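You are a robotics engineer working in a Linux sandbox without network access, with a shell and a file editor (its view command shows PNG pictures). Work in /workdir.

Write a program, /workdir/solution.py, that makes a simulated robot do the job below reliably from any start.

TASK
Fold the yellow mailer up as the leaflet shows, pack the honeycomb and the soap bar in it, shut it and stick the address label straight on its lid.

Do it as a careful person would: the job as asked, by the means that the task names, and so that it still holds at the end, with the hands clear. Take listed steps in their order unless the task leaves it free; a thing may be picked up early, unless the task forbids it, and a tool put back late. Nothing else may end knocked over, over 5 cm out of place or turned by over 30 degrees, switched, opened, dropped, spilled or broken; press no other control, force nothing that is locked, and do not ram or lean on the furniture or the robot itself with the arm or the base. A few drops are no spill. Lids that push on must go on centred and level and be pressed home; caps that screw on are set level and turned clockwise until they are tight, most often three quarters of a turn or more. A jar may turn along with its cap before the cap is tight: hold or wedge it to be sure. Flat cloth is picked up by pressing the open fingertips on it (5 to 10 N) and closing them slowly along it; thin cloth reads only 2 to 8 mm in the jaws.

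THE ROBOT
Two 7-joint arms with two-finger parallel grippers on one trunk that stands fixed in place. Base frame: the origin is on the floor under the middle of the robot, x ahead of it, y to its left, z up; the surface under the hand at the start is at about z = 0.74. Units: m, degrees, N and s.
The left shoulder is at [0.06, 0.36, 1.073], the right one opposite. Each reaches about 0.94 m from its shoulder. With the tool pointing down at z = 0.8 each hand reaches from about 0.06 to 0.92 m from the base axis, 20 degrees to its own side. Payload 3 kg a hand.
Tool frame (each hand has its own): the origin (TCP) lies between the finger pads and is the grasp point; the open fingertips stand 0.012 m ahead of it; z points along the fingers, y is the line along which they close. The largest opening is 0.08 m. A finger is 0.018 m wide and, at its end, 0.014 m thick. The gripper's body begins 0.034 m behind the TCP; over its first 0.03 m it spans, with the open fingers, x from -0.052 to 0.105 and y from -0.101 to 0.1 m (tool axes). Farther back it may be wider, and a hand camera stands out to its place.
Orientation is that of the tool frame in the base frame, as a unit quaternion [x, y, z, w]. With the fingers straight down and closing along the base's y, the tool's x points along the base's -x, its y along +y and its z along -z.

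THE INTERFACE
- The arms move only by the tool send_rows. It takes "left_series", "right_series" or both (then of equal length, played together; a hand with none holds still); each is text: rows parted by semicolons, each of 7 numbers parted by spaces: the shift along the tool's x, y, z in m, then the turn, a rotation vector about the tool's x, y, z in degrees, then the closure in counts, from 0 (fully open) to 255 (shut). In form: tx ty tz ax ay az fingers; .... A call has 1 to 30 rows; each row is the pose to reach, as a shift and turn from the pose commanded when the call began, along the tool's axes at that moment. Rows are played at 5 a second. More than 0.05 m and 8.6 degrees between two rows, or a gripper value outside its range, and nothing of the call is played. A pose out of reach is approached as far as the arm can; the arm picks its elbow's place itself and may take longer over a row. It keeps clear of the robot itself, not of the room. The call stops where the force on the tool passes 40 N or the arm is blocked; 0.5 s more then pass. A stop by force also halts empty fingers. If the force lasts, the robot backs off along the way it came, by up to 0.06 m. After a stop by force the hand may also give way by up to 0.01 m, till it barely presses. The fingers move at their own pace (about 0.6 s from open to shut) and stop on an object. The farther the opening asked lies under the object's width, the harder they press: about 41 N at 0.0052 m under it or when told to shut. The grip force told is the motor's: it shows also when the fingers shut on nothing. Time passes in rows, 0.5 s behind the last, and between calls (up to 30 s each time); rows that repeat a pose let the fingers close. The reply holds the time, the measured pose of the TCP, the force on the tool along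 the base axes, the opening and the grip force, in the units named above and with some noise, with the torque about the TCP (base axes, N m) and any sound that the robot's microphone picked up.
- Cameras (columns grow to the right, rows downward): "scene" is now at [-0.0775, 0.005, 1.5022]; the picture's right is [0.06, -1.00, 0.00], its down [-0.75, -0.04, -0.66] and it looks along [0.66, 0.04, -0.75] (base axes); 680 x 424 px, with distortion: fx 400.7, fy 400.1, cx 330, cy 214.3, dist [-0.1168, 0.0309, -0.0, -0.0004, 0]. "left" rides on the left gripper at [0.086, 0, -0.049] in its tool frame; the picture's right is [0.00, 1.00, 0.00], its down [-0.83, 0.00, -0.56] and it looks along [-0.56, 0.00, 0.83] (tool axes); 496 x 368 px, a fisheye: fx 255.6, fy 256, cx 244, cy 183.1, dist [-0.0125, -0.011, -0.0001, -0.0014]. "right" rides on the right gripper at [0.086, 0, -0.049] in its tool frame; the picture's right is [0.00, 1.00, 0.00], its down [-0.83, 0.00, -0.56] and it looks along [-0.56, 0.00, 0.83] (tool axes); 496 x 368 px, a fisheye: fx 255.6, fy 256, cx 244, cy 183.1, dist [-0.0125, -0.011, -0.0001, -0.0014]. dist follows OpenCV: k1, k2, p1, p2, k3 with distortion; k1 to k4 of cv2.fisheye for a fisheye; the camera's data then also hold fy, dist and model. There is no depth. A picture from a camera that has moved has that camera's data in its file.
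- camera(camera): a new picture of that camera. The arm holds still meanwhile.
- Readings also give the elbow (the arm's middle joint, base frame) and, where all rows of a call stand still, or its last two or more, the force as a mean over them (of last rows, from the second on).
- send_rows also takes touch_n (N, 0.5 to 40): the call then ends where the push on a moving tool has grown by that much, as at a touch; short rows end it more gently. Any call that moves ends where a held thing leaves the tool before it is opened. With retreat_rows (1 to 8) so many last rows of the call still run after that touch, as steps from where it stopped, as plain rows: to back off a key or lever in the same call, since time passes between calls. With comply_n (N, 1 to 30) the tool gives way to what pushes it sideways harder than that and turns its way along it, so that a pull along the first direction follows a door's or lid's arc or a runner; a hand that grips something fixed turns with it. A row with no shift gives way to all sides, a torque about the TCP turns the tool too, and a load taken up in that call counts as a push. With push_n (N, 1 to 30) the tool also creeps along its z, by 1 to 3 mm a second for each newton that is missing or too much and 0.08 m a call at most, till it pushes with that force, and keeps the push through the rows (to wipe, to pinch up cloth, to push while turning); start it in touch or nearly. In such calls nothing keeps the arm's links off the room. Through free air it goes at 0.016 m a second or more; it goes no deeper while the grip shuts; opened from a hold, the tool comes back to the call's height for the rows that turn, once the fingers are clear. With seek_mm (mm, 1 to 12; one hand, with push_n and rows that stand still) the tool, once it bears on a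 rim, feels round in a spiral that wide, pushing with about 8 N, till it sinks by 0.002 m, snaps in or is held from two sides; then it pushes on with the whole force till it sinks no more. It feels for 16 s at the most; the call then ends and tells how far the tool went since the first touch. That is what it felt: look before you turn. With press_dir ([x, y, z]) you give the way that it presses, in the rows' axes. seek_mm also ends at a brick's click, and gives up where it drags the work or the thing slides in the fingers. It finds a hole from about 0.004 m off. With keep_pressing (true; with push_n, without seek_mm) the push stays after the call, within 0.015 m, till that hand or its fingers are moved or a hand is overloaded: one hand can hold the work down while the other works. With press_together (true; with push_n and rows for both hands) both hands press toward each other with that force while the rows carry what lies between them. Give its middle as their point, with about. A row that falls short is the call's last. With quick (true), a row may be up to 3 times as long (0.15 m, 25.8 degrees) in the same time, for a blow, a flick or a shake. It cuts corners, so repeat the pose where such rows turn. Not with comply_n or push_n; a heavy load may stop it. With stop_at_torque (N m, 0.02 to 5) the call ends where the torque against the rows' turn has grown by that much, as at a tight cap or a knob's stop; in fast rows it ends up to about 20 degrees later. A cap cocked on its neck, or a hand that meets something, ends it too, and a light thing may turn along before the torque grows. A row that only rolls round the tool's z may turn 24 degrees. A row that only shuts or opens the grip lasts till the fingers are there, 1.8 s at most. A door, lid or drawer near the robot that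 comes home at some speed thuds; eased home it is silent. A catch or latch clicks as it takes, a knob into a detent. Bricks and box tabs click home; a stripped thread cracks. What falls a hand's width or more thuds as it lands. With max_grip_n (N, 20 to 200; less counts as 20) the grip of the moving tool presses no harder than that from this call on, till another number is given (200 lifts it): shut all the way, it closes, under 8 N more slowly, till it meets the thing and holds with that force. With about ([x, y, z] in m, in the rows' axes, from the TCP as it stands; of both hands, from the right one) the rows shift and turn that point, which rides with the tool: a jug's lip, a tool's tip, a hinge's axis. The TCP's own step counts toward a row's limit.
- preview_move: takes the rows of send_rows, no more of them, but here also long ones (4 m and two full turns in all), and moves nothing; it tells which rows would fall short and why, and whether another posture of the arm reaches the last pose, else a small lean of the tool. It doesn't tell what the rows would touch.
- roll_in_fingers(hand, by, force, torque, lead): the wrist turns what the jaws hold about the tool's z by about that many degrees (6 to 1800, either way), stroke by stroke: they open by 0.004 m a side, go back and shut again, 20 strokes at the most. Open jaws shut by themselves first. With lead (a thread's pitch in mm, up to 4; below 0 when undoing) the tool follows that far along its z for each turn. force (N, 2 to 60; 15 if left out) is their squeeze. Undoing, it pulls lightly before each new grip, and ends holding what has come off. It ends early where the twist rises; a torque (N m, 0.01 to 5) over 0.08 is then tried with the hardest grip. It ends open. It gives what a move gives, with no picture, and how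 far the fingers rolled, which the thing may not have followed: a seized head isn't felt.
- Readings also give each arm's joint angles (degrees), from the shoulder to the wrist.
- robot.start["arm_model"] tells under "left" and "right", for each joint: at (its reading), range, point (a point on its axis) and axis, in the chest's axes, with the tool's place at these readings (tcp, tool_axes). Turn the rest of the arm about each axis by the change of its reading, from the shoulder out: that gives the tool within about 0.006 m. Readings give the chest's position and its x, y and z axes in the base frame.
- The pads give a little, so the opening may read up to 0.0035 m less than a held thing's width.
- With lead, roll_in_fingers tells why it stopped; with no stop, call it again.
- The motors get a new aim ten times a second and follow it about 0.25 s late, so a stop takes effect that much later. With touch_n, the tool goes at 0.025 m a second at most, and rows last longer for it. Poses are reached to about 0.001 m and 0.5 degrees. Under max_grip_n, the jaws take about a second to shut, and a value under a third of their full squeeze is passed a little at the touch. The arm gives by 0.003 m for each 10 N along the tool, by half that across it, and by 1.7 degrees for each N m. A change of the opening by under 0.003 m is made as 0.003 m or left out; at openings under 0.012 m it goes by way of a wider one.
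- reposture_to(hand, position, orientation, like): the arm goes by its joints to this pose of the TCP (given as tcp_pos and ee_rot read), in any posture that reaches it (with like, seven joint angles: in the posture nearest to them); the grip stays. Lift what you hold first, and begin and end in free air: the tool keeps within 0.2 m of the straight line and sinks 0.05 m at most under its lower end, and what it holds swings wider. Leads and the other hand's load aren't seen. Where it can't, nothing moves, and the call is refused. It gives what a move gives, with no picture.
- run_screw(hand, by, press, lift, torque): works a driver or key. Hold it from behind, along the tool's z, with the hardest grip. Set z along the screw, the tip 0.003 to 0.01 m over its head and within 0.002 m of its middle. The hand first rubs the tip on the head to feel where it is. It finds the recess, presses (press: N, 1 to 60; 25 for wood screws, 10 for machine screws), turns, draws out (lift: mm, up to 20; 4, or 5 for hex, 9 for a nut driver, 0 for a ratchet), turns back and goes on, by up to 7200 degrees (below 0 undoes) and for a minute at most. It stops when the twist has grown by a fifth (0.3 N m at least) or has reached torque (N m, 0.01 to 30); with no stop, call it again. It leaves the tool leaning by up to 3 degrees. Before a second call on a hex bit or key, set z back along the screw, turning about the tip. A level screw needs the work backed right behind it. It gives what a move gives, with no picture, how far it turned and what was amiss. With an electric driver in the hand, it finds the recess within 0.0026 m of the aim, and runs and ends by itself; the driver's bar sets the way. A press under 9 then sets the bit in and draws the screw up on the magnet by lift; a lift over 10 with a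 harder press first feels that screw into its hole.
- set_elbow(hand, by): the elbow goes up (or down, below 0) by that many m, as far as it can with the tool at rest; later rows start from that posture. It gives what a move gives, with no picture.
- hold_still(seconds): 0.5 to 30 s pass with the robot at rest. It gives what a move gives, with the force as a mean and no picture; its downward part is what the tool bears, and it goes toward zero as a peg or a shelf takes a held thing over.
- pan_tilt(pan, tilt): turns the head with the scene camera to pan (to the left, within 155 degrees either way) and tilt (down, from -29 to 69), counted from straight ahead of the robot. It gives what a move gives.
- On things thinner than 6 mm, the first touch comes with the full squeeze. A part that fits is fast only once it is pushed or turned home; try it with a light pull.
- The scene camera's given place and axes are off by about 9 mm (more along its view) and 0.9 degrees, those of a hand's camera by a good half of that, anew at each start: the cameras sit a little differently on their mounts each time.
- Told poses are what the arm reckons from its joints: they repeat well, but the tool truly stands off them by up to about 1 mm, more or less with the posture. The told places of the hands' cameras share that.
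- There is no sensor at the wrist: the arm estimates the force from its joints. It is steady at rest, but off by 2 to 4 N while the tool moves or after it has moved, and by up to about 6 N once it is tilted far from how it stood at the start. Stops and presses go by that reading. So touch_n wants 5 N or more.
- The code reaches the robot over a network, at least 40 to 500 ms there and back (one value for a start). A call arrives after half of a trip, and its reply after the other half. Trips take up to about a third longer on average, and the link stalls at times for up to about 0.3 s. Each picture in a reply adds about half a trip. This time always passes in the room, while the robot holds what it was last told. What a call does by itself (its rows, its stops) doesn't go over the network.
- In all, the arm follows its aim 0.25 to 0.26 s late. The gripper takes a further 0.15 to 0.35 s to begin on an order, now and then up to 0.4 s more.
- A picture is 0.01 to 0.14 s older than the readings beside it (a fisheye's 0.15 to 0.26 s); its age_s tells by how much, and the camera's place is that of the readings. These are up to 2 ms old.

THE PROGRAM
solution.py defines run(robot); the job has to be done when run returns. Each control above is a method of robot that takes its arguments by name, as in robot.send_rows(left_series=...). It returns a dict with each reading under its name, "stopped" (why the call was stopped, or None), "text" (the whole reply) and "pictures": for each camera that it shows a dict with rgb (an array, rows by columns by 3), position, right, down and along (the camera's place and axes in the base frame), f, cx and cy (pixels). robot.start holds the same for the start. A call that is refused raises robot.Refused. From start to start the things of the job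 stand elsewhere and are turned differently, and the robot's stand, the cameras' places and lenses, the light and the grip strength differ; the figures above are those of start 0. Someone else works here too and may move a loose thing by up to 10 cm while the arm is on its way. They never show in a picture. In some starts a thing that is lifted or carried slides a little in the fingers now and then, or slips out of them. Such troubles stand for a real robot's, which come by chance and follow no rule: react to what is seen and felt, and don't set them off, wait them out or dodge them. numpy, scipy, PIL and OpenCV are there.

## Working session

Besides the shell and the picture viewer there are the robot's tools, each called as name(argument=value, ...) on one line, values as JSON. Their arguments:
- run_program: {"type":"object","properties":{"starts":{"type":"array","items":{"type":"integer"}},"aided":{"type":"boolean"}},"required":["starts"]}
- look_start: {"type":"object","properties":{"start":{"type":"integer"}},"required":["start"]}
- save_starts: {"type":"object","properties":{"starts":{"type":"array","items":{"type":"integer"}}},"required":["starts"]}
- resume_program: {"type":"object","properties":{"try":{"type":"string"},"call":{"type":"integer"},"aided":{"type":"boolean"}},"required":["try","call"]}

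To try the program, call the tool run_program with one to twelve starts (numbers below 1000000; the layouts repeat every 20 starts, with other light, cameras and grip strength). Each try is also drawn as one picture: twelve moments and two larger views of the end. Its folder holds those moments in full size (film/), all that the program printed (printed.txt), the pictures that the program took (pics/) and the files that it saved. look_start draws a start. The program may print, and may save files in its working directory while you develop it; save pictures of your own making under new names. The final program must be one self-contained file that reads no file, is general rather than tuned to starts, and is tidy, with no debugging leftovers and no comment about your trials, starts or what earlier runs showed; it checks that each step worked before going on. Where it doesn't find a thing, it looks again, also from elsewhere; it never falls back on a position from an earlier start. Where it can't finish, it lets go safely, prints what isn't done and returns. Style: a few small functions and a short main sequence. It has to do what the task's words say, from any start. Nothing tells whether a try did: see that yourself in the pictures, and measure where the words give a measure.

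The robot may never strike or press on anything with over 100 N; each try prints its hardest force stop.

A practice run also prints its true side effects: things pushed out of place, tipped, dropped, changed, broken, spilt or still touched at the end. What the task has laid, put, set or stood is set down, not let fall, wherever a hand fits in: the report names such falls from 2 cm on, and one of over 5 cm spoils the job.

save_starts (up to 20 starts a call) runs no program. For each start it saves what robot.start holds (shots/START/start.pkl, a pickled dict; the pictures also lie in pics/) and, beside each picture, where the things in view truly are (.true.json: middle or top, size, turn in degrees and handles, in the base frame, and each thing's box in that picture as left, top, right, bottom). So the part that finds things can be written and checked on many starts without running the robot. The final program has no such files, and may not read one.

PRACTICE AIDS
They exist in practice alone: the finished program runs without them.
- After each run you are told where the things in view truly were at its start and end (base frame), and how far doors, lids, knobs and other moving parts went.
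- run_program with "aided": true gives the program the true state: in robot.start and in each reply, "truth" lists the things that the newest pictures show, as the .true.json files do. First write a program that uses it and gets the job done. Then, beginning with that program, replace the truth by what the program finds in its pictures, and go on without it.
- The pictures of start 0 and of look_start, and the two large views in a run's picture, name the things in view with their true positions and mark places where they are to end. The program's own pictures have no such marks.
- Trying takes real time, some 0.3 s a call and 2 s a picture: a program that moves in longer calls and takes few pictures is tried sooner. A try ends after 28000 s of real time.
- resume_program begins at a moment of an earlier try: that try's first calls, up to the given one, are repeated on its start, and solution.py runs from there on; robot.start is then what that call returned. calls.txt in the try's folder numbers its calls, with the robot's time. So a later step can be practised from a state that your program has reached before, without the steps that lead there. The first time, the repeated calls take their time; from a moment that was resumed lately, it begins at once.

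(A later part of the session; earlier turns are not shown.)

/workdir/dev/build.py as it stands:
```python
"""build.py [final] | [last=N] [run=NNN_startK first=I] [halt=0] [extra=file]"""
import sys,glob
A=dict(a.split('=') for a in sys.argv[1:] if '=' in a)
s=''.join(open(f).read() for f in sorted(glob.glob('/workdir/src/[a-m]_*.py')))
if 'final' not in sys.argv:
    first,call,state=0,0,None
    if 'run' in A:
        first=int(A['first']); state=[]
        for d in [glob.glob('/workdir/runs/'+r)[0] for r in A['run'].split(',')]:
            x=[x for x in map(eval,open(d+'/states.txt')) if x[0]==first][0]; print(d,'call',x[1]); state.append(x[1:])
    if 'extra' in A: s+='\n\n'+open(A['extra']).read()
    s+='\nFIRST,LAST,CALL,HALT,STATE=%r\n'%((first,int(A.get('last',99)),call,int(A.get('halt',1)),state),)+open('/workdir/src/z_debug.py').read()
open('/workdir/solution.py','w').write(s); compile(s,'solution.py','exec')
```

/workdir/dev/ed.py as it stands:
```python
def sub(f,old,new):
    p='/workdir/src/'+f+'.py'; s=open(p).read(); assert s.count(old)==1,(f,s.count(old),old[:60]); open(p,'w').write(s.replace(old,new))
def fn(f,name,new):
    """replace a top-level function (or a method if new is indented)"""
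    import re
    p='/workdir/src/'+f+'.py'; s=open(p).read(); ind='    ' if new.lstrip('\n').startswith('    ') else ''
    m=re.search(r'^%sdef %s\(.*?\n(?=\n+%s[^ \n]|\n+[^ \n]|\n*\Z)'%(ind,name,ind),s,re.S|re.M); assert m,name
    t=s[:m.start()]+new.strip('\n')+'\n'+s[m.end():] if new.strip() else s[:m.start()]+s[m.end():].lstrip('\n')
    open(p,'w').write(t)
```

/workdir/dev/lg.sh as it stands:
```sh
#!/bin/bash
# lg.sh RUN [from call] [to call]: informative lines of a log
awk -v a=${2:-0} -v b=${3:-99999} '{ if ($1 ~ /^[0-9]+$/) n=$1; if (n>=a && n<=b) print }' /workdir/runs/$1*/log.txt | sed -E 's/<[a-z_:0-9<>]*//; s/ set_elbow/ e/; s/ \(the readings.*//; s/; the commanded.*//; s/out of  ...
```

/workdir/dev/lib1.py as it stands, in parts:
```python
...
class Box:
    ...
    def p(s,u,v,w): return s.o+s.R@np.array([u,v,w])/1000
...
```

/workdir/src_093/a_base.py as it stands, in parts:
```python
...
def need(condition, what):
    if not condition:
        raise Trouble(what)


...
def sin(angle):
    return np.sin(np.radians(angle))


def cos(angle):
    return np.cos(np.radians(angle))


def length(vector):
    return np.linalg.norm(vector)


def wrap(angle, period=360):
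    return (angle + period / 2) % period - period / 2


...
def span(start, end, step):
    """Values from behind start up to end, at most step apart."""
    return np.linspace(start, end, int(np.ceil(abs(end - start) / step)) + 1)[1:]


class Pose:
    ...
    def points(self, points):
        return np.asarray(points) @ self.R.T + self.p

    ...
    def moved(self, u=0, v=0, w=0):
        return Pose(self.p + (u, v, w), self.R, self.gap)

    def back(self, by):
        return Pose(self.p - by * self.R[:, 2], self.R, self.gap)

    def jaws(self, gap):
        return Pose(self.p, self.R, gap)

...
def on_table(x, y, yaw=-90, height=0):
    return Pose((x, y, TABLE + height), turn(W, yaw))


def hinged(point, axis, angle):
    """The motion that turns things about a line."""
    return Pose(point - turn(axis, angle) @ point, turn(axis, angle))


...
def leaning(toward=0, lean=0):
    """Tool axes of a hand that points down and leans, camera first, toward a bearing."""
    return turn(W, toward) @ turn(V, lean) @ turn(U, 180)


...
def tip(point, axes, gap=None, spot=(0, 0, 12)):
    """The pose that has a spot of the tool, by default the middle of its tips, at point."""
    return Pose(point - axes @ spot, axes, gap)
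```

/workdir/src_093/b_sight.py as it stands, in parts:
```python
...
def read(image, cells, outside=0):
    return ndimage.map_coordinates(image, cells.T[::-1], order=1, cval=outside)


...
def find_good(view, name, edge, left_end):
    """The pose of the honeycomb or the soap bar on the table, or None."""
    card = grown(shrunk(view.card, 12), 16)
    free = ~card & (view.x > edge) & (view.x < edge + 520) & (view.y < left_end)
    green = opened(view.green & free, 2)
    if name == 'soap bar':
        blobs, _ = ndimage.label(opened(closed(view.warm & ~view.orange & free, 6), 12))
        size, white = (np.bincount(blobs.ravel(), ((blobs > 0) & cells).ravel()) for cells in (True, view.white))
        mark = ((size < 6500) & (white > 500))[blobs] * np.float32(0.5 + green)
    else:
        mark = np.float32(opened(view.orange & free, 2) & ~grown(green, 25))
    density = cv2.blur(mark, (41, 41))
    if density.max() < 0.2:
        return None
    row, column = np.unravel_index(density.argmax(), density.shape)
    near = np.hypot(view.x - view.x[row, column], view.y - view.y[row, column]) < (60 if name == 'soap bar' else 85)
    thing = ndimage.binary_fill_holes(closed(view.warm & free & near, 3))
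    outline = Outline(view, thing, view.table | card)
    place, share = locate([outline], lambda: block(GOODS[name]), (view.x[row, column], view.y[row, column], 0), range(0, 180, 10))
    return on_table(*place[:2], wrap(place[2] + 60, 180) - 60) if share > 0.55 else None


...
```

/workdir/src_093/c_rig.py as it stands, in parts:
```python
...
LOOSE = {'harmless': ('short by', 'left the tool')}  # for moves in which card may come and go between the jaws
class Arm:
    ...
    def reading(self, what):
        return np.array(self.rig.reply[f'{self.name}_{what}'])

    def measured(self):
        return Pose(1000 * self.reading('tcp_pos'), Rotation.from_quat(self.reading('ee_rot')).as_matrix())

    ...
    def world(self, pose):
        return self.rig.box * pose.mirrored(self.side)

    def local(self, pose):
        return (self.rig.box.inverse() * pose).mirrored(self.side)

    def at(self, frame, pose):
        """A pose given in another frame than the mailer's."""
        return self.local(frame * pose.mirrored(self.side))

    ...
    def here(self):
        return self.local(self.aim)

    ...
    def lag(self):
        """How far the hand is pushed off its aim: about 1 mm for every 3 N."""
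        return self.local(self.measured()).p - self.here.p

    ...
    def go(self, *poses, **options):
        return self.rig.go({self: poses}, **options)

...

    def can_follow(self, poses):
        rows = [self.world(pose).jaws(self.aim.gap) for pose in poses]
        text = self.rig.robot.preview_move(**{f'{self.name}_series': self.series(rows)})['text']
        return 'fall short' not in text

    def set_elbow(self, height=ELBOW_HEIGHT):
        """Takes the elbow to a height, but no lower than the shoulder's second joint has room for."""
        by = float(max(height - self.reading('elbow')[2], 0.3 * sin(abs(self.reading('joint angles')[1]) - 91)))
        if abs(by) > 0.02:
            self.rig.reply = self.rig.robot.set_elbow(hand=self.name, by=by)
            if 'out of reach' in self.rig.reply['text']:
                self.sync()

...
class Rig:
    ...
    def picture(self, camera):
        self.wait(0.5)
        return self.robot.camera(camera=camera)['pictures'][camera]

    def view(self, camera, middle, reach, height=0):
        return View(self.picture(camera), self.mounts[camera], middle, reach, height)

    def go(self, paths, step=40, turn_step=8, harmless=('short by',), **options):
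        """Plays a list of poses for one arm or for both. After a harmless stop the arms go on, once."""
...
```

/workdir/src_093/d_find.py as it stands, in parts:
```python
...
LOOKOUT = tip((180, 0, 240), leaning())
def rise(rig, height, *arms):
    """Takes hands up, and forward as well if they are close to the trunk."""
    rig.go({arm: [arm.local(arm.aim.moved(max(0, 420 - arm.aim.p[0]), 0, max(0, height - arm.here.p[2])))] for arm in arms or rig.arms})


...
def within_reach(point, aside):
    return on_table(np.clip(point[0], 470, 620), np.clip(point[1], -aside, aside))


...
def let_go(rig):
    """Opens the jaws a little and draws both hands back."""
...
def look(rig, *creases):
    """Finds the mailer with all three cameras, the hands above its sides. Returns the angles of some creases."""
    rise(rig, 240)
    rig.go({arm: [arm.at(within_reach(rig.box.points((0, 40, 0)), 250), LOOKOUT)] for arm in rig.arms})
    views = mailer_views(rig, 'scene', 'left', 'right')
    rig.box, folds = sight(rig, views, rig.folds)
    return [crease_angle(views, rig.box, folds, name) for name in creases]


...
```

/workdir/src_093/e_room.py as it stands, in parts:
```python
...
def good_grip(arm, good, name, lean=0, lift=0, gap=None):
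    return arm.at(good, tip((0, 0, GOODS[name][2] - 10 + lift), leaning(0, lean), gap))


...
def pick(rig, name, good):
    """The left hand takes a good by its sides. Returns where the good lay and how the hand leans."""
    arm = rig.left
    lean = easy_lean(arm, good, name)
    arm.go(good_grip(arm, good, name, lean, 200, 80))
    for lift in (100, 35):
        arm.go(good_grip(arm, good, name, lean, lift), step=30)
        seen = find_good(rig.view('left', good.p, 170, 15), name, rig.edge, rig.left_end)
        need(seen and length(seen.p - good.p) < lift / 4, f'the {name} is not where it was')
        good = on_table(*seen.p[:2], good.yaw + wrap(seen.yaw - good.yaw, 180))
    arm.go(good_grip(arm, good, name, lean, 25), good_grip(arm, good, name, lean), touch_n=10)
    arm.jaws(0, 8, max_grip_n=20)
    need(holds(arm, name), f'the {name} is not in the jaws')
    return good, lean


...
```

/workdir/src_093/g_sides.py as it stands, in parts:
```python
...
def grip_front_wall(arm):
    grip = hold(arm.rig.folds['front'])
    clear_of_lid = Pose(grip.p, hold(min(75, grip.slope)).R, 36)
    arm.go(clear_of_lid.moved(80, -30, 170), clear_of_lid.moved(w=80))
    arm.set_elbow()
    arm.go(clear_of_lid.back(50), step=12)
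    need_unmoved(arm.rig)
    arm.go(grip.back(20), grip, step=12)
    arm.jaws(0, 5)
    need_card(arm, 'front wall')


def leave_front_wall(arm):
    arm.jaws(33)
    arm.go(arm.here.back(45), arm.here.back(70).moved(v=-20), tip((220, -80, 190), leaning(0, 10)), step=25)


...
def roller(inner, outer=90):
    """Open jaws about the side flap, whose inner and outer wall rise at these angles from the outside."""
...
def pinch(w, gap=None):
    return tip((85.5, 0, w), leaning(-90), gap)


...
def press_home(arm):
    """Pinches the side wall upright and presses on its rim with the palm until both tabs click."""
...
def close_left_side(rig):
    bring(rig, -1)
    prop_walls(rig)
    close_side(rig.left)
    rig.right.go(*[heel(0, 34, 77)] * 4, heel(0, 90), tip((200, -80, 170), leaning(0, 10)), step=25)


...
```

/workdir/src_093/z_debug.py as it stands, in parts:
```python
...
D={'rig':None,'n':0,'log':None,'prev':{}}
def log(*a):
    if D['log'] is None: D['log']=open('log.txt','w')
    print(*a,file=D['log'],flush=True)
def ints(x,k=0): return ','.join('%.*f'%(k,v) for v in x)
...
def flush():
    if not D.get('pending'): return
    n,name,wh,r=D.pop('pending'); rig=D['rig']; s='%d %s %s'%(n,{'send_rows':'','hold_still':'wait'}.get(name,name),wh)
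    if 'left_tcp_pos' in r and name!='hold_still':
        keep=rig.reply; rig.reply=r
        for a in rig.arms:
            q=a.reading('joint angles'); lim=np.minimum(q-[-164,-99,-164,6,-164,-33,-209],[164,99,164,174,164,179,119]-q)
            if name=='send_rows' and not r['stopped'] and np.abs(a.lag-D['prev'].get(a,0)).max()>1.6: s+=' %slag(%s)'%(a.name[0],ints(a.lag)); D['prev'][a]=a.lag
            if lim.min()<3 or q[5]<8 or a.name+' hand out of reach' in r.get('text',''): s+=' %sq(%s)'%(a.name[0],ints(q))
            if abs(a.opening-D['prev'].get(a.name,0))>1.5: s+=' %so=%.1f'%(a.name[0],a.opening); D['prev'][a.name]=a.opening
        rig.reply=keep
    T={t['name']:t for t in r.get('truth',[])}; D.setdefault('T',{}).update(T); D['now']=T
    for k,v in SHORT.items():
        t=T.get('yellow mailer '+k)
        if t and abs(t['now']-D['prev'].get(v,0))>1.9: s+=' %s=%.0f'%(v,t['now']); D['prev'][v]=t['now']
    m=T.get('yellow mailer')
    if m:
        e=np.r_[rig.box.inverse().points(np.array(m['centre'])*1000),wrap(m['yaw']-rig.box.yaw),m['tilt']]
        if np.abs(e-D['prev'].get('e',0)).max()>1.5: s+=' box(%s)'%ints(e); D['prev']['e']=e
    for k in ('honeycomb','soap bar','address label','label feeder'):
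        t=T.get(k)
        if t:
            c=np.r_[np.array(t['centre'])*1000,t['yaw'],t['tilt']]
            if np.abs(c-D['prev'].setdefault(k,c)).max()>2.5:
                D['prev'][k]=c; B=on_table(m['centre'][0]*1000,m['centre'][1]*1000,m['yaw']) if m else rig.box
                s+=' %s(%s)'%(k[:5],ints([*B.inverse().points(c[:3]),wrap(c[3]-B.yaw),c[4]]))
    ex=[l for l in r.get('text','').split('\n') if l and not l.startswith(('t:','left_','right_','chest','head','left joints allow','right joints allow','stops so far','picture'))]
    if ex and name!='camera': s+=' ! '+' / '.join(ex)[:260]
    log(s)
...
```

View /tmp/m.png

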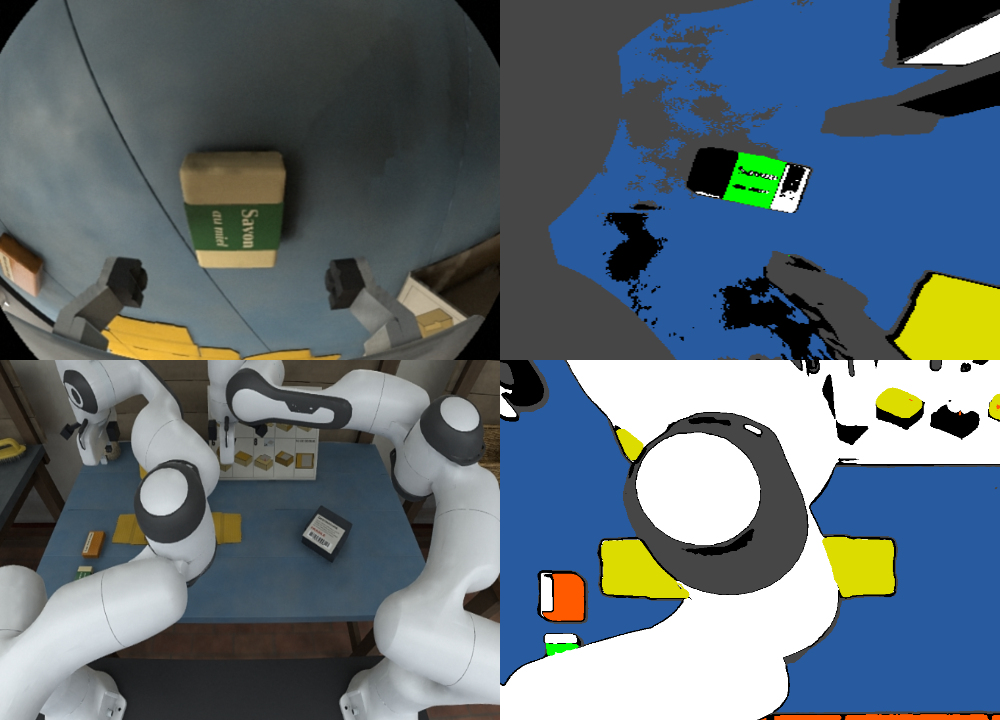

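```bash
cd /workdir && for s in 101 102 103 107 108 113 119; do echo == $s; grep -E "TROUBLE|stopped|REFUSED" runs/093_start$s/log.txt | cut -c1-130 | head -6;  grep -c " drag:810" runs/093_start$s/log.txt; grep -E "drag:(808|810).*lag" runs/093_start$s/log.txt | grep -oE "[lr]lag\([^)]*\)" | tr '\n' ' '; echo; done; grep -h -A3 "^141" runs/093_start119/calls.txt; grep -hE "stopped.*force" runs/088_*/log.txt | cut -c1-120; grep -h STEP runs/093_start107/log.txt | tr '\n' ';'
```

```text
== 101
438  press_home:1066 Li=109 ! stopped in row 5 (left hand): the held thing left the tool; the commanded pose is now the measured o
17
llag(0,-0,4) rlag(0,-0,5) rlag(-3,-5,4) llag(3,1,4) rlag(3,-1,4) llag(-0,-0,4) rlag(1,-0,5) rlag(1,-3,5) llag(-0,1,4) rlag(0,0,5) rlag(3,-0,5) llag(-3,3,4) rlag(1,0,4) llag(-0,-0,3) rlag(0,0,5) llag(-0,2,4) rlag(1,3,4) llag(0,1,3) rlag(-0,1,5) llag(0,3,4) rlag(-0,3,5) 
== 102
438  press_home:1066 lo=9.2 Li=111 ! stopped in row 5 (left hand): the held thing left the tool; the commanded pose is now the mea
578  roll_in:1052 ro=21.1 Rt=96 Ri=66 ! stopped in row 4 (right hand): the held thing left the tool; the commanded pose is now the
14
llag(0,-3,4) rlag(-1,-1,4) llag(1,-6,4) rlag(1,-0,4) llag(2,-1,4) rlag(-0,0,4) llag(5,-2,4) llag(6,-1,4) llag(2,1,4) rlag(-0,0,4) llag(4,4,4) rlag(-0,3,4) llag(2,2,4) rlag(0,0,4) llag(2,5,4) 
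== 103
TROUBLE left hand out of reach, approached as far as the arm can: row 1 (row 1: joint 5, 6 at its end (1 is at the shoulder); shor
TROUBLE left hand out of reach, approached as far as the arm can: row 1 (row 1: joint 5, 6 at its end (1 is at the shoulder); shor
TROUBLE left hand out of reach, approached as far as the arm can: row 1 (row 1: joint 5, 6 at its end (1 is at the shoulder); shor
TROUBLE left hand out of reach, approached as far as the arm can: row 1 (row 1: the arm would meet the robot's body; short by 0.01
13
llag(0,1,4) rlag(-1,1,4) llag(2,-1,4) llag(1,1,4) rlag(-1,1,4) rlag(1,1,4) rlag(-4,3,4) llag(-1,1,4) rlag(1,1,4) llag(0,3,4) rlag(0,5,4) llag(-1,0,4) rlag(1,1,4) llag(-1,2,4) rlag(2,4,4) 
== 107
3 reposture_to swing_out:592 REFUSED it found no way there; nothing moved
411  press_home:1066 ! stopped in row 1 (left hand): the held thing left the tool; the commanded pose is now the measured one
554  press_home:1068 ro=12.6 Rt=82 Ri=97 ! heard: click, click / stopped in row 3 (right hand): the held thing left the tool; the 
6
llag(-0,1,3) rlag(-2,-1,4) llag(-1,4,3) llag(0,-0,3) rlag(-1,-2,4) rlag(0,1,4) 
== 108
TROUBLE left hand out of reach, approached as far as the arm can: row 1 (row 1: the arm would meet the robot's body; short by 0.00
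TROUBLE left hand out of reach, approached as far as the arm can: row 2 (row 2: the arm would meet the robot's body; short by 0.00
TROUBLE left hand out of reach, approached as far as the arm can: row 1 (row 1: the arm would meet the robot's body; short by 0.01
12
llag(0,-0,4) rlag(-1,-1,4) rlag(2,-2,4) llag(-0,0,4) rlag(-0,-2,4) rlag(3,-0,4) llag(-2,1,4) llag(-0,0,4) rlag(1,-2,4) rlag(1,2,4) 
== 113
465  roll_in:1052 lo=29.4 B=86 Li=77 ! stopped in row 7 (left hand): the held thing left the tool; the commanded pose is now the m
469  press_home:1066 lo=9.2 Li=111 ! stopped in row 5 (left hand): the held thing left the tool; the commanded pose is now the mea
483  press_home:1066 lo=10.4 Li=112 box(-1,-4,2,-1,0) ! stopped in row 6 (left hand): the held thing left the tool; the commanded 
499  press_home:1066 lo=13.6 Li=110 ! stopped in row 7 (left hand): the held thing left the tool; the commanded pose is now the me
19
llag(-1,-1,4) rlag(-1,0,4) rlag(-2,-3,4) llag(-1,-1,4) rlag(-1,-0,4) rlag(1,-3,4) llag(-1,0,4) rlag(0,-1,4) rlag(2,-1,4) llag(-3,1,4) llag(-0,0,4) rlag(-0,-1,4) llag(-1,2,4) rlag(2,1,4) llag(-0,0,4) rlag(0,-0,4) rlag(1,2,3) 
== 119
TROUBLE the soap bar is not where it was pick:747
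141  drag:810 ro=6.2 box(12,19,2,-1,0) ! stopped in row 5 (right hand): the force on the tool passed its limit at 40 N (the readin
TROUBLE stopped in row 5 (right hand): the force on the tool passed its limit at 40 N (the readings are from after the stop); the 
TROUBLE the mailer is not in sight sight:690
TROUBLE the mailer is not in sight sight:690
14
llag(1,0,3) rlag(-1,1,4) llag(1,-0,3) rlag(1,1,5) llag(1,-0,4) rlag(1,2,5) llag(-2,1,3) llag(0,-1,4) rlag(-1,2,5) llag(0,2,4) llag(-0,-0,3) rlag(-1,2,5) llag(-0,2,4) 
141 176.6 s send_rows
142 178.4 s send_rows
143 179.4 s set_elbow
144 180.9 s send_rows
428  roll_in:1017 lo=56.1 rbe=93 Lo=70 Lt=3 Li=3 lw=3 box(14,6,8,-2,3) ! stopped in row 15 (left hand): the force on the
TROUBLE stopped in row 15 (left hand): the force on the tool passed its limit at 47 N (the readings are from after the s
70  pick:715 ! stopped in row 1 (left hand): the force on the tool changed by as much as was asked; the commanded pose n
TROUBLE stopped in row 1 (left hand): the force on the tool changed by as much as was asked; the commanded pose now lies
116  drag:777 lo=2.4 box(-16,4,1,2,0) ! stopped in row 4 (left hand): the force on the tool passed its limit at 40 N (th
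TROUBLE stopped in row 4 (left hand): the force on the tool passed its limit at 40 N (the readings are from after the st
137  drag:777 lo=2.4 box(-36,11,1,2,0) ! stopped in row 7 (left hand): the force on the tool passed its limit at 40 N (t
TROUBLE stopped in row 7 (left hand): the force on the tool passed its limit at 40 N (the readings are from after the st
485  roll_in:1017 rbe=102 Lo=70 Li=-2 box(29,6,7,-1,3) ! stopped in row 17 (left hand): the force on the tool passed its
TROUBLE stopped in row 17 (left hand): the force on the tool passed its limit at 45 N (the readings are from after the s
57  pick:715 ! stopped in row 1 (left hand): the force on the tool changed by as much as was asked; the commanded pose n
TROUBLE stopped in row 1 (left hand): the force on the tool changed by as much as was asked; the commanded pose now lies
120  drag:777 box(-5,-46,2,-1,0) ! stopped in row 7 (right hand): the force on the tool passed its limit at 46 N (the re
TROUBLE stopped in row 7 (right hand): the force on the tool passed its limit at 46 N (the readings are from after the s
98  drag:777 ro=9.0 box(-33,80,2,-38,0) ! stopped in row 19 (right hand): the force on the tool passed its limit at 40 N
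TROUBLE stopped in row 19 (right hand): the force on the tool passed its limit at 40 N (the readings are from after the 
118  drag:777 box(19,39,2,-2,0) ! stopped in row 7 (right hand): the force on the tool passed its limit at 42 N (the rea
TROUBLE stopped in row 7 (right hand): the force on the tool passed its limit at 42 N (the readings are from after the s
451  roll_in:1017 Lo=70 Lt=3 lw=2 box(16,8,9,-5,4) ! stopped in row 15 (left hand): the force on the tool passed its lim
TROUBLE stopped in row 15 (left hand): the force on the tool passed its limit at 48 N (the readings are from after the s
STEP 0 0 t0 real0;STEP 1 55 t75 real96;STEP 2 104 t146 real196;STEP 3 169 t240 real396;STEP 4 201 t313 real600;STEP 5 259 t404 real847;STEP 6 326 t502 real1026;STEP 7 433 t670 real1447;STEP 8 492 t759 real1626;STEP 9 574 t892 real2072;STEP 10 630 t976 real2211;STEP 11 666 t1031 real2288;STEP 12 732 t1141 real2577;STEP 13 784 t1227 real2820;STEP 14 859 t1349 real3059;
```

```bash
cd /workdir && NOQ=1 W=110 dev/lg.sh 093_start113 425 520 | sed -E 's/ ! stopped in row.*/ !S/; s/(press_home|roll_in|lift_side|prop_walls):[0-9]*//' | tr '\n' ';' ; echo; echo;  NOQ=1 W=110 dev/lg.sh 093_start101 420 465 | sed -E 's/ ! stopped in row.*/ !S/; s/(press_home|roll_in|lift_side|prop_walls):[0-9]*//' | tr '\n' ';'; echo; echo; for s in 101 102 107 113; do grep -E "click" runs/093_start$s/log.txt | cut -c1-90; done
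```

```text
425 e  B=63;426   F=89;429   rlag(-0,-2,3) ro=75.0 B=75 rbe=90 box(-2,5,2,2,1);430   rlag(1,3,2) ro=76.8 B=92 rbe=85 box(-2,2,2,2,0);431   rlag(1,2,2) ro=3.6 F=91 rfe=-5 rbe=88;432  leave_front_wall:956 lo=32.8;  sight 2 564.3,3.3,-89.3 err 1.3,0.3 -0.3 93,-3 share 0.77;438   lo=0.0 box(0,-1,2,-1,0);439 e  rbe=90;440   Ro=2 box(-1,4,27,0,25);441   llag(1,1,-0) honey(-360,-77,10,90,0);443   rfe=-3 Lo=59 Lt=8 Li=7 box(0,-1,2,-1,0);445 e  Lt=6;446   rbe=91 Lo=81;447 e  Li=5;449   llag(-1,1,0) rlag(-1,1,2) B=90 Lo=43 Lt=1 Li=1;451   lo=60.4;459   Lo=90 Lt=42 Li=13;460 e  lfe=90;461   lo=55.0 Lt=69 Li=18;462 e  Li=16;463   lo=46.6 Lt=72 Li=46;465   lo=29.4 B=86 Li=77 !S;466   rlag(-0,1,4);467   lo=21.8 lbe=90 Li=91;468   lo=12.0 Lt=70 Li=106;469   lo=9.2 Li=111 !S;471   llag(-0,-0,3);473   rfe=1;474 e  F=89;476   llag(-2,-1,5);478   llag(-2,-1,8);482   llag(-1,-2,9) lo=22.4 B=83 Lt=65 Li=104 box(1,-3,1,-1,0);483   lo=10.4 Li=112 box(-1,-4,2,-1,0) !S;484   llag(-1,-0,-1);487   llag(-0,-1,1);488   Lt=68;489 wait  Li=109;491   llag(-1,-1,4);493   llag(-1,-0,7);495   llag(-1,-0,10);498   lo=22.4 Li=104;499   lo=13.6 Li=110 !S;500   llag(-1,-0,0) lo=10.2 rfe=-1 Lt=66 Li=113;504   llag(-0,-0,3);505 wait  Lt=68;506   Li=110;508   llag(-0,-0,6);510   llag(-0,-0,8);512   llag(-1,-0,11);515   lo=22.4 Lt=71 Li=108;516   llag(-0,0,-1) lo=10.6 Lt=73;519   llag(-0,0,1);

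421   lo=60.2;429   Lo=90 Lt=40 Li=13;431   lo=54.7 Lt=66 Li=18;433   lo=46.1 rlag(-1,1,3) rbe=92 Lt=69 Li=49;435   lo=29.1 Li=80;436   lo=20.6 Li=95;437   lo=11.6 lbe=90 Li=107;438   Li=109 !S;439   lo=10.0;443   llag(-1,-0,3);445   F=89 B=83 rfe=1;446   Lt=71;447   llag(-1,-0,5) Li=107;448   Lt=76 Li=104;449   llag(-2,-0,7) Lt=80 Li=100;450   B=88 ! heard: click, click;452   lo=21.8 box(1,1,2,0,0);453   llag(-3,-1,9) Lt=89 Li=92;455   llag(-3,-1,12);456 wait  rfe=-1;457   llag(-0,0,-1) lo=29.8;460  close_left_side:1092 rlag(0,2,-1) ro=77.4 F=91 box(1,4,1,0,0);STEP 7 460 t660 real1473;461  look:708 rlag(1,3,-1);

450  press_home:1069 B=88 ! heard: click, click
593  press_home:1066 rlag(-1,-1,-2) ro=10.5 Rt=82 Ri=98 ! heard: click, click
461  press_home:1069 B=88 ! heard: click, click
618  press_home:1066 rlag(-0,-0,-1) ro=10.3 Rt=83 Ri=96 ! heard: click, click
424 wait press_home:1069 B=88 ! heard: click, click
554  press_home:1068 ro=12.6 Rt=82 Ri=97 ! heard: click, click / stopped in row 3 (right h
525  press_home:1069 llag(-1,0,6) B=88 ! heard: click, click
681  press_home:1066 rlag(0,0,-1) ro=10.4 Rt=87 Ri=94 ! heard: click, click
```

```bash
cd /workdir && python3 - <<'E'
exec(open('dev/ed.py').read())
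sub('b_sight',"""        size, white = (np.bincount(blobs.ravel(), ((blobs > 0) & cells).ravel()) for cells in (True, view.white))
        mark = ((size < 6500) & (white > 500))[blobs] * np.float32(0.5 + green)
""","""        size, soapy = (np.bincount(blobs.ravel(), ((blobs > 0) & cells).ravel()) for cells in (True, view.white | green))
        mark = ((size < 6500) & (soapy > 500))[blobs] * np.float32(0.5 + green)
""")
sub('e_room',"""    arm.go(good_grip(arm, good, name, lean, 200, 80))
    for lift in (100, 35):
        arm.go(good_grip(arm, good, name, lean, lift), step=30)
        seen = find_good(rig.view('left', good.p, 170, 15), name, rig.edge, rig.left_end)
        need(seen and length(seen.p - good.p) < lift / 4, f'the {name} is not where it was')
        good = on_table(*seen.p[:2], good.yaw + wrap(seen.yaw - good.yaw, 180))
""","""
    def look_closely(lift, leeway):
        arm.go(good_grip(arm, good, name, lean, lift), step=30)
        seen = find_good(rig.view('left', good.p, 170, 15), name, rig.edge, rig.left_end)
        need(seen and length(seen.p - good.p) < leeway, f'the {name} is not where it was')
        return on_table(*seen.p[:2], good.yaw + wrap(seen.yaw - good.yaw, 180))
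    arm.go(good_grip(arm, good, name, lean, 200, 80))
    good = look_closely(100, 25)
    look_closely(40, 14)
""")
sub('g_sides',"arm.go(clear_of_lid.moved(80, -30, 170), clear_of_lid.moved(w=80))","arm.go(tip((170, -45, 200), leaning(0, 10)), clear_of_lid.moved(0, 10, 80))")
sub('g_sides',"arm.go(arm.here.back(45), arm.here.back(70).moved(v=-20), tip((220, -80, 190), leaning(0, 10)), step=25)","arm.go(arm.here.back(70), tip((220, -55, 190), leaning(0, 10)), step=25)")
sub('g_sides',"tip((200, -80, 170), leaning(0, 10))","tip((200, -55, 170), leaning(0, 10))")
sub('c_rig',"    def can_follow(self, poses):",'''    def tangled(self):
        """Tells whether the elbow has gone over to the inside or the wrist has bent backward."""
        return self.reading('joint angles')[[1, 2, 5]].min() < 5

    def can_follow(self, poses):''')
sub('c_rig',"        if abs(by) > 0.02:\n","        if abs(by) > 0.02 and self.reading('joint angles')[2] > 0:\n")
sub('d_find',"""    rise(rig, 240)
    rig.go({arm: [arm.at(within_reach(rig.box.points((0, 40, 0)), 250), LOOKOUT)] for arm in rig.arms})
""","""    rise(rig, 240)
    if any(arm.tangled() for arm in rig.arms):
        let_go(rig)
    rig.go({arm: [arm.at(within_reach(rig.box.points((0, 40, 0)), 250), LOOKOUT)] for arm in rig.arms})
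""")
sub('z_debug',"    m=T.get('yellow mailer')\n","""    for sd in ('left','right'):
        a=[T.get('yellow mailer %s %s'%(sd,k)) for k in ('outer wall','wall top','inner wall')]
        if all(a) and a[2]['now']>70:
            c=np.cumsum([x['now'] for x in a]); e=np.array([88.5+cos(c)@(63,7,61.5),1.5+sin(c)@(63,7,61.5),c[0]])
            if np.abs(e-D['prev'].get('t'+sd,0)).max()>0.35: s+=' tab(%s)'%ints(e,1); D['prev']['t'+sd]=e
    m=T.get('yellow mailer')
""")
E
grep -n "set_elbow\|out of reach" runs/093_start119/log.txt | grep -E "lq" | sed -n 1,12p | cut -c1-150
cat > dev/x3.py <<'E'
def setup(rig):
    rig.box=on_table(564.3,3.3,-89.3); D['n']=467
    L,R=rig.arms
    log('left off',ints(L.here.p-roller(255).p,1),'right',ints(R.here.p,1),round(R.here.slope,1))
    L.aim=L.world(roller(255)); R.aim=R.world(R.here.moved(0,-1,-4)).jaws(0)
    for a in rig.arms: a.low_elbow=True
    rig.picture('scene')
def exp(rig):
    setup(rig); arm=rig.left
    arm.go(*map(roller, span(255, 270, 5)), roller(270), step=5, **LOOSE)
    press_home(arm)
def steps(): return [('exp',exp)]
E
python3 dev/build.py extra=dev/x3.py; sed -n '465,469p' runs/093_start113/calls.txt
```

```text
426:377 set_elbow grip_front_wall:946 lq(102,35,-83,155,115,48,-171) ! left hand out of reach, approached as far as the arm can: row 1
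480:428 set_elbow grip_front_wall:946 lq(104,42,-84,155,117,54,-168) ! left hand out of reach, approached as far as the arm can: row 1
465 682.5 s send_rows
466 683.7 s send_rows
467 685.9 s send_rows
468 687.3 s send_rows
469 689.4 s send_rows
```

resume_program(try="093_start113", call=467, aided=true)

```text
start 113: the program ran to its end; ended at 763 s after 57 calls; force stops 0; side effects: hp box front is still touched; hp box right front ear is still touched; picture: runs/094_start113/film.png
truly, at the start (base frame, m): yellow mailer middle [0.736, -0.034, 0.741], turned 78.0 degrees; honeycomb middle [0.812, 0.34, 0.75], turned -55.0 degrees; yellow mailer inside top [0.732, -0.033, 0.743], turned 78.0 degrees; soap bar middle [0.553, 0.22, 0.749], turned -135.0 degrees; address label middle [0.493, -0.393, 0.815], turned -73.0 degrees; yellow mailer left back ear middle [0.622, -0.124, 0.741], turned to 0.0 degrees (shut 90.0, open 0.0); yellow mailer right lid wing middle [0.576, 0.104, 0.741], turned to 0.0 degrees (shut 90.0, open 0.0); yellow mailer left inner wall middle [0.695, -0.219, 0.741], turned to 0.0 degrees (shut 90.0, open 0.0); yellow mailer left wall top middle [0.702, -0.185, 0.741], turned to 0.0 degrees (shut 90.0, open 0.0); yellow mailer left outer wall middle [0.71, -0.151, 0.741], turned to 0.0 degrees (shut 90.0, open 0.0); yellow mailer left lid wing middle [0.533, -0.092, 0.741], turned to 0.0 degrees (shut 90.0, open 0.0); label feeder middle [0.524, -0.383, 0.777], turned -73.0 degrees; yellow mailer tuck flap middle [0.47, 0.024, 0.741], turned to -0.0 degrees (shut 90.0, open 0.0); yellow mailer right back ear middle [0.67, 0.095, 0.741], turned to 0.0 degrees (shut 90.0, open 0.0); yellow mailer back wall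 middle [0.645, -0.014, 0.741], turned to -0.0 degrees (shut 90.0, open 0.0); yellow mailer lid middle [0.555, 0.006, 0.741], turned to -0.0 degrees (shut 90.0, open 0.0)
truly, at the end (base frame, m): yellow mailer middle [0.561, 0.003, 0.742], turned -90.0 degrees; honeycomb middle [0.485, 0.362, 0.75], turned 1.0 degrees; yellow mailer inside top [0.565, 0.003, 0.743], turned -90.0 degrees; soap bar middle [0.606, 0.38, 0.749], turned -1.0 degrees; address label middle [0.493, -0.393, 0.815], turned -73.0 degrees; yellow mailer right front ear middle [0.499, -0.11, 0.772], turned to -0.0 degrees (shut 90.0, open 0.0); yellow mailer right outer wall middle [0.561, -0.117, 0.742], turned to 0.8 degrees (shut 90.0, open 0.0); yellow mailer front wall middle [0.499, 0.003, 0.773], turned to 88.6 degrees (shut 90.0, open 0.0); yellow mailer right back ear middle [0.596, -0.081, 0.773], turned to 91.8 degrees (shut 90.0, open 0.0); yellow mailer right wall top middle [0.561, -0.152, 0.742], turned to 0.1 degrees (shut 90.0, open 0.0); yellow mailer right inner wall middle [0.561, -0.186, 0.743], turned to 0.0 degrees (shut 90.0, open 0.0); yellow mailer back wall middle [0.624, 0.003, 0.773], turned to 87.9 degrees (shut 90.0, open 0.0); yellow mailer right lid wing middle [0.627, -0.097, 0.865], turned to 0.1 degrees (shut 90.0, open 0.0); yellow mailer left front ear middle [0.526, 0.088, 0.772], turned to 89.5 degrees (shut 90.0, open 0.0); yellow mailer left inner wall middle [0.561, 0.084, 0.774], turned to 91.0 degrees (shut 90.0, open 0.0); yellow mailer lid middle [0.627, 0.003, 0.864], turned to 0.1 degrees (shut 90.0, open 0.0)
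truly, parts that move: yellow mailer left back ear turns from 90 (shut) to 0 (open) degrees: 0 at the start, 0 to 156.4 on the way, 89.5 at the end; yellow mailer right lid wing turns from 90 (shut) to 0 (open) degrees: 0 at the start, 0 to 0.1 on the way, 0.1 at the end; yellow mailer left inner wall turns from 90 (shut) to 0 (open) degrees: 0 at the start, 0 to 112 on the way, 91 at the end; yellow mailer left wall top turns from 90 (shut) to 0 (open) degrees: 0 at the start, 0 to 89.3 on the way, 88.3 at the end; yellow mailer left outer wall turns from 90 (shut) to 0 (open) degrees: 0 at the start, 0 to 90.4 on the way, 89.5 at the end; yellow mailer left lid wing turns from 90 (shut) to 0 (open) degrees: 0 at the start, 0 to 0.1 on the way, 0.1 at the end; yellow mailer tuck flap turns from 90 (shut) to 0 (open) degrees: -0 at the start, -0 to 1.2 on the way, 1.1 at the end; yellow mailer right back ear turns from 90 (shut) to 0 (open) degrees: 0 at the start, -0.1 to 156.9 on the way, 91.8 at the end
```

```bash
cd /workdir; r=$(ls runs | tail -1); cat > dev/sq.sh <<'E'
#!/bin/bash
# squeezed log on one line
NOQ=1 W=130 /workdir/dev/lg.sh "$@" | sed -E 's/ (! |\/ )stopped in row.*/ !S/; s/ +[a-z_]+:[0-9]+//; s/! heard: //' | tr '\n' ';'; echo
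E
chmod +x dev/sq.sh; dev/sq.sh $r
```

```text
STEP 0 0 t686 real1279;left off -0.1,0.2,-0.3 right 81.6,-62.5,34.3 94.1;468 wait F=91 B=86 lfe=90 lbe=90 rbe=92 Lo=89 Lt=73 Li=90 tab(64.7,8.0,88.9) box(0,-1,2,-1,1);470 lo=13.2 ro=3.0 B=83 Lt=68 Li=108 tab(77.7,5.8,89.8) !S;471 lo=10.6 rlag(-0,1,2) tab(79.8,5.6,89.9);472 Li=110;473 tab(80.6,5.6,89.9);476 llag(-0,0,3);478 F=89;481 llag(-1,-0,6);483 llag(-1,-0,9);486 lo=22.4 Li=103 tab(72.3,6.7,89.3);487 lo=9.2 Li=112 tab(82.0,5.6,90.0) !S;488 llag(-0,-0,-1);491 llag(-1,0,1);495 llag(-1,0,4);497 llag(-1,0,7);499 llag(-1,0,10);502 lo=22.4 Li=104 tab(72.6,6.7,89.4);503 lo=9.6 Li=111 tab(81.8,5.6,90.0) !S;504 llag(0,0,-0);507 llag(0,-0,1);511 llag(0,0,4);512 Lt=72 Li=108 tab(81.1,5.2,90.0);513 llag(-0,0,7) Lt=74 Li=105;514 Lt=76 Li=103 tab(80.7,4.7,90.1);515 llag(-0,0,9) Lt=80 Li=100 tab(80.8,4.2,90.2) click, click;516 B=88;518 lo=21.6 tab(80.8,4.3,89.6);519 llag(-2,1,11) Lt=89 Li=91 tab(81.9,3.1,90.4);522 llag(0,-0,-1) lo=29.6 tab(80.8,3.3,89.5);524 box(0,-3,2,-1,0);STEP 1 524 t763 real1590;
```

```bash
cd /workdir
python3 - <<'E'
s=open('dev/x3.py').read()
s=s[:s.index('def exp')]+'''
def tell(rig,arm,what):
    flush(); T=D['T']; m=arm.local(arm.measured()); g=lambda k:T['yellow mailer '+k]['now']; B=rig.box.R.T
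    log('\\n',what,'w%.1f lag%.1f o%.1f'%(m.points((0,0,12))[2],arm.lag[2],arm.opening),'F',ints(B@arm.reading('contact_force')),'M',ints(B@arm.reading('moment'),2),'ff%.0f'%arm.reading('finger_force'),ints([g(arm.name+' '+k) for k in ('outer wall','wall top','inner wall','back ear')]+[g('back wall'),g('front wall')],1))
def exp(rig):
    setup(rig); arm,holder=rig.arms
    arm.go(*map(roller, span(255, 270, 5)), roller(270), step=5, **LOOSE); tell(rig,arm,'rolled')
    arm.go(*[pinch(25, 10)] * 5, step=3, **LOOSE); tell(rig,arm,'pinched')
    for w in (22,19,16,13):
        arm.go(*[pinch(w)]*2,step=2); tell(rig,arm,w)
    rig.picture('left'); rig.picture('right')
    holder.go(*[hinged(np.array([0, -61.5, 1.5]), U, share * (holder.here.slope - 88.5)) * holder.here for share in (0.3, 0.6, 1)], **LOOSE); tell(rig,arm,'F88')
    for g in (14,18):
        arm.jaws(g,**LOOSE); tell(rig,arm,'gap')
    for w in (11.5,10):
        arm.go(*[pinch(w)]*2,step=2); tell(rig,arm,w)
    arm.jaws(10,**LOOSE); tell(rig,arm,'gap')
def steps(): return [('exp',exp)]
'''
open('dev/x3.py','w').write(s)
E
python3 dev/build.py extra=dev/x3.py
```

```text
(no output)
```

resume_program(try="093_start113", call=467, aided=true)

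```text
start 113: the program crashed; ended at 690 s after 4 calls; force stops 0; side effects: hp box front is still touched; hp box right front ear is still touched; hp box left side is still touched; hp box left inner is still touched; hp box right back ear is still touched; picture: runs/095_start113/film.png
truly, at the start (base frame, m): yellow mailer middle [0.736, -0.034, 0.741], turned 78.0 degrees; honeycomb middle [0.812, 0.34, 0.75], turned -55.0 degrees; yellow mailer inside top [0.732, -0.033, 0.743], turned 78.0 degrees; soap bar middle [0.553, 0.22, 0.749], turned -135.0 degrees; address label middle [0.493, -0.393, 0.815], turned -73.0 degrees; yellow mailer left back ear middle [0.622, -0.124, 0.741], turned to 0.0 degrees (shut 90.0, open 0.0); yellow mailer right lid wing middle [0.576, 0.104, 0.741], turned to 0.0 degrees (shut 90.0, open 0.0); yellow mailer left inner wall middle [0.695, -0.219, 0.741], turned to 0.0 degrees (shut 90.0, open 0.0); yellow mailer left wall top middle [0.702, -0.185, 0.741], turned to 0.0 degrees (shut 90.0, open 0.0); yellow mailer left outer wall middle [0.71, -0.151, 0.741], turned to 0.0 degrees (shut 90.0, open 0.0); yellow mailer left lid wing middle [0.533, -0.092, 0.741], turned to 0.0 degrees (shut 90.0, open 0.0); label feeder middle [0.524, -0.383, 0.777], turned -73.0 degrees; yellow mailer tuck flap middle [0.47, 0.024, 0.741], turned to -0.0 degrees (shut 90.0, open 0.0); yellow mailer right back ear middle [0.67, 0.095, 0.741], turned to 0.0 degrees (shut 90.0, open 0.0); yellow mailer back wall middle [0.645, -0.014, 0.741], turned to -0.0 degrees (shut 90.0, open 0.0); yellow mailer lid middle [0.555, 0.006, 0.741], turned to -0.0 degrees (shut 90.0, open 0.0)
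truly, at the end (base frame, m): yellow mailer middle [0.563, 0.004, 0.742], turned -90.0 degrees; honeycomb middle [0.485, 0.362, 0.75], turned 1.0 degrees; yellow mailer inside top [0.567, 0.004, 0.743], turned -90.0 degrees; soap bar middle [0.606, 0.38, 0.749], turned -1.0 degrees; address label middle [0.493, -0.393, 0.815], turned -73.0 degrees; yellow mailer left inner wall middle [0.563, 0.085, 0.776], turned to 109.4 degrees (shut 90.0, open 0.0); yellow mailer left outer wall middle [0.563, 0.092, 0.774], turned to 89.9 degrees (shut 90.0, open 0.0); yellow mailer left wall top middle [0.563, 0.089, 0.806], turned to 68.6 degrees (shut 90.0, open 0.0); yellow mailer right front ear middle [0.502, -0.109, 0.772], turned to -1.2 degrees (shut 90.0, open 0.0); yellow mailer left front ear middle [0.529, 0.089, 0.771], turned to 89.6 degrees (shut 90.0, open 0.0); yellow mailer left back ear middle [0.6, 0.089, 0.775], turned to 89.8 degrees (shut 90.0, open 0.0); yellow mailer right outer wall middle [0.564, -0.116, 0.742], turned to 0.6 degrees (shut 90.0, open 0.0); yellow mailer front wall middle [0.502, 0.003, 0.773], turned to 91.3 degrees (shut 90.0, open 0.0); yellow mailer right back ear middle [0.601, -0.08, 0.775], turned to 91.7 degrees (shut 90.0, open 0.0); yellow mailer right wall top middle [0.564, -0.151, 0.742], turned to 0.1 degrees (shut 90.0, open 0.0); yellow mailer back wall middle [0.628, 0.004, 0.773], turned to 83.1 degrees (shut 90.0, open 0.0)
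truly, parts that move: yellow mailer left back ear turns from 90 (shut) to 0 (open) degrees: 0 at the start, 0 to 89.8 on the way, 89.8 at the end; yellow mailer right lid wing turns from 90 (shut) to 0 (open) degrees: 0 at the start, 0 to 0 on the way, 0 at the end; yellow mailer left inner wall turns from 90 (shut) to 0 (open) degrees: 0 at the start, 0 to 109.4 on the way, 109.4 at the end; yellow mailer left wall top turns from 90 (shut) to 0 (open) degrees: 0 at the start, 0 to 73.3 on the way, 68.6 at the end; yellow mailer left outer wall turns from 90 (shut) to 0 (open) degrees: 0 at the start, 0 to 89.9 on the way, 89.9 at the end; yellow mailer left lid wing turns from 90 (shut) to 0 (open) degrees: 0 at the start, 0 to 0 on the way, 0 at the end; yellow mailer tuck flap turns from 90 (shut) to 0 (open) degrees: -0 at the start, -0 to -0 on the way, -0 at the end; yellow mailer right back ear turns from 90 (shut) to 0 (open) degrees: 0 at the start, 0 to 92.4 on the way, 91.7 at the end
Traceback (most recent call last):
  File "solution.py", line 1467, in run
    try: _run(Spy(robot))
         ~~~~^^^^^^^^^^^^
  File "solution.py", line 1321, in run
    todo[0][1](rig)
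    ~~~~~~~~~~^^^^^
  File "solution.py", line 1458, in step
    try: f(rig)
         ~^^^^^
  File "solution.py", line 1341, in exp
    arm.go(*map(roller, span(255, 270, 5)), roller(270), step=5, **LOOSE); tell(rig,arm,'rolled')
                                                                           ~~~~^^^^^^^^^^^^^^^^^^
  File "solution.py", line 1338, in tell
    log('\n',what,'w%.1f lag%.1f o%.1f'%(m.points((0,0,12))[2],arm.lag[2],arm.opening),'F',ints(B@arm.reading('contact_force')),'M',ints(B@arm.reading('moment'),2),'ff%.0f'%arm.reading('finger_force'),ints([g(arm.name+' '+k) for k in ('outer wall','wall top','inner wall','back ear')]+[g('back wall'),g('front wall')],1))
                                                                                                                                                                                                               ~^^^^^^^^^^^^^^^^
  File "solution.py", line 1337, in <lambda>
    flush(); T=D['T']; m=arm.local(arm.measured()); g=lambda k:T['yellow mailer '+k]['now']; B=rig.box.R.T
                                                               ~^^^^^^^^^^^^^^^^^^^^
KeyError: 'yellow mailer left back ear'
```

```bash
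cd /workdir; r=$(ls runs | tail -1); grep -E "^ |click|TROUB" runs/$r/log.txt | cut -c1-150; python3 - <<'E'
import cv2,glob,numpy as np
r=sorted(glob.glob('/workdir/runs/*'))[-1]
I=[cv2.resize(cv2.imread(sorted(glob.glob(r+'/pics/*_%s.png'%c))[-1]),None,fx=1.4,fy=1.4) for c in ('left','right')]
cv2.imwrite('/tmp/m.png',np.hstack(I))
E
```

```text
Traceback (most recent call last):
  File "<stdin>", line 3, in <module>
IndexError: list index out of range
```

View /tmp/m.png

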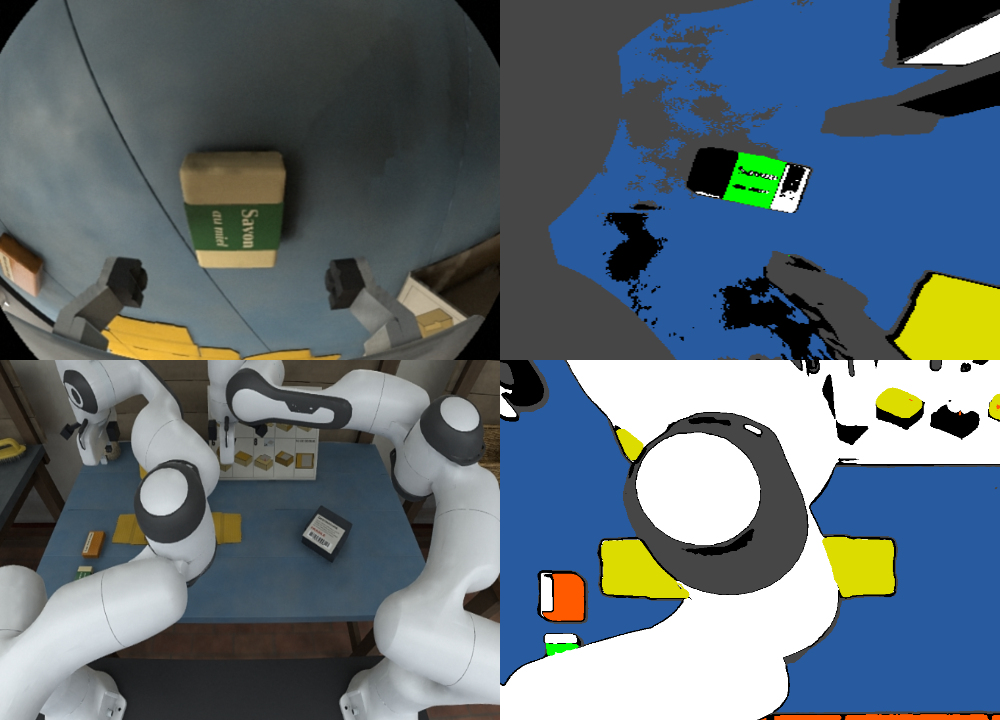

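```bash
cd /workdir && sed -i "s/g=lambda k:T\['yellow mailer '+k\]\['now'\]/g=lambda k:D['now'].get('yellow mailer '+k,{'now':0})['now']/; s/    rig.picture('scene')/    [rig.picture(c) for c in ('scene','left','right')]/" dev/x3.py && python3 dev/build.py extra=dev/x3.py
```

```text
(no output)
```

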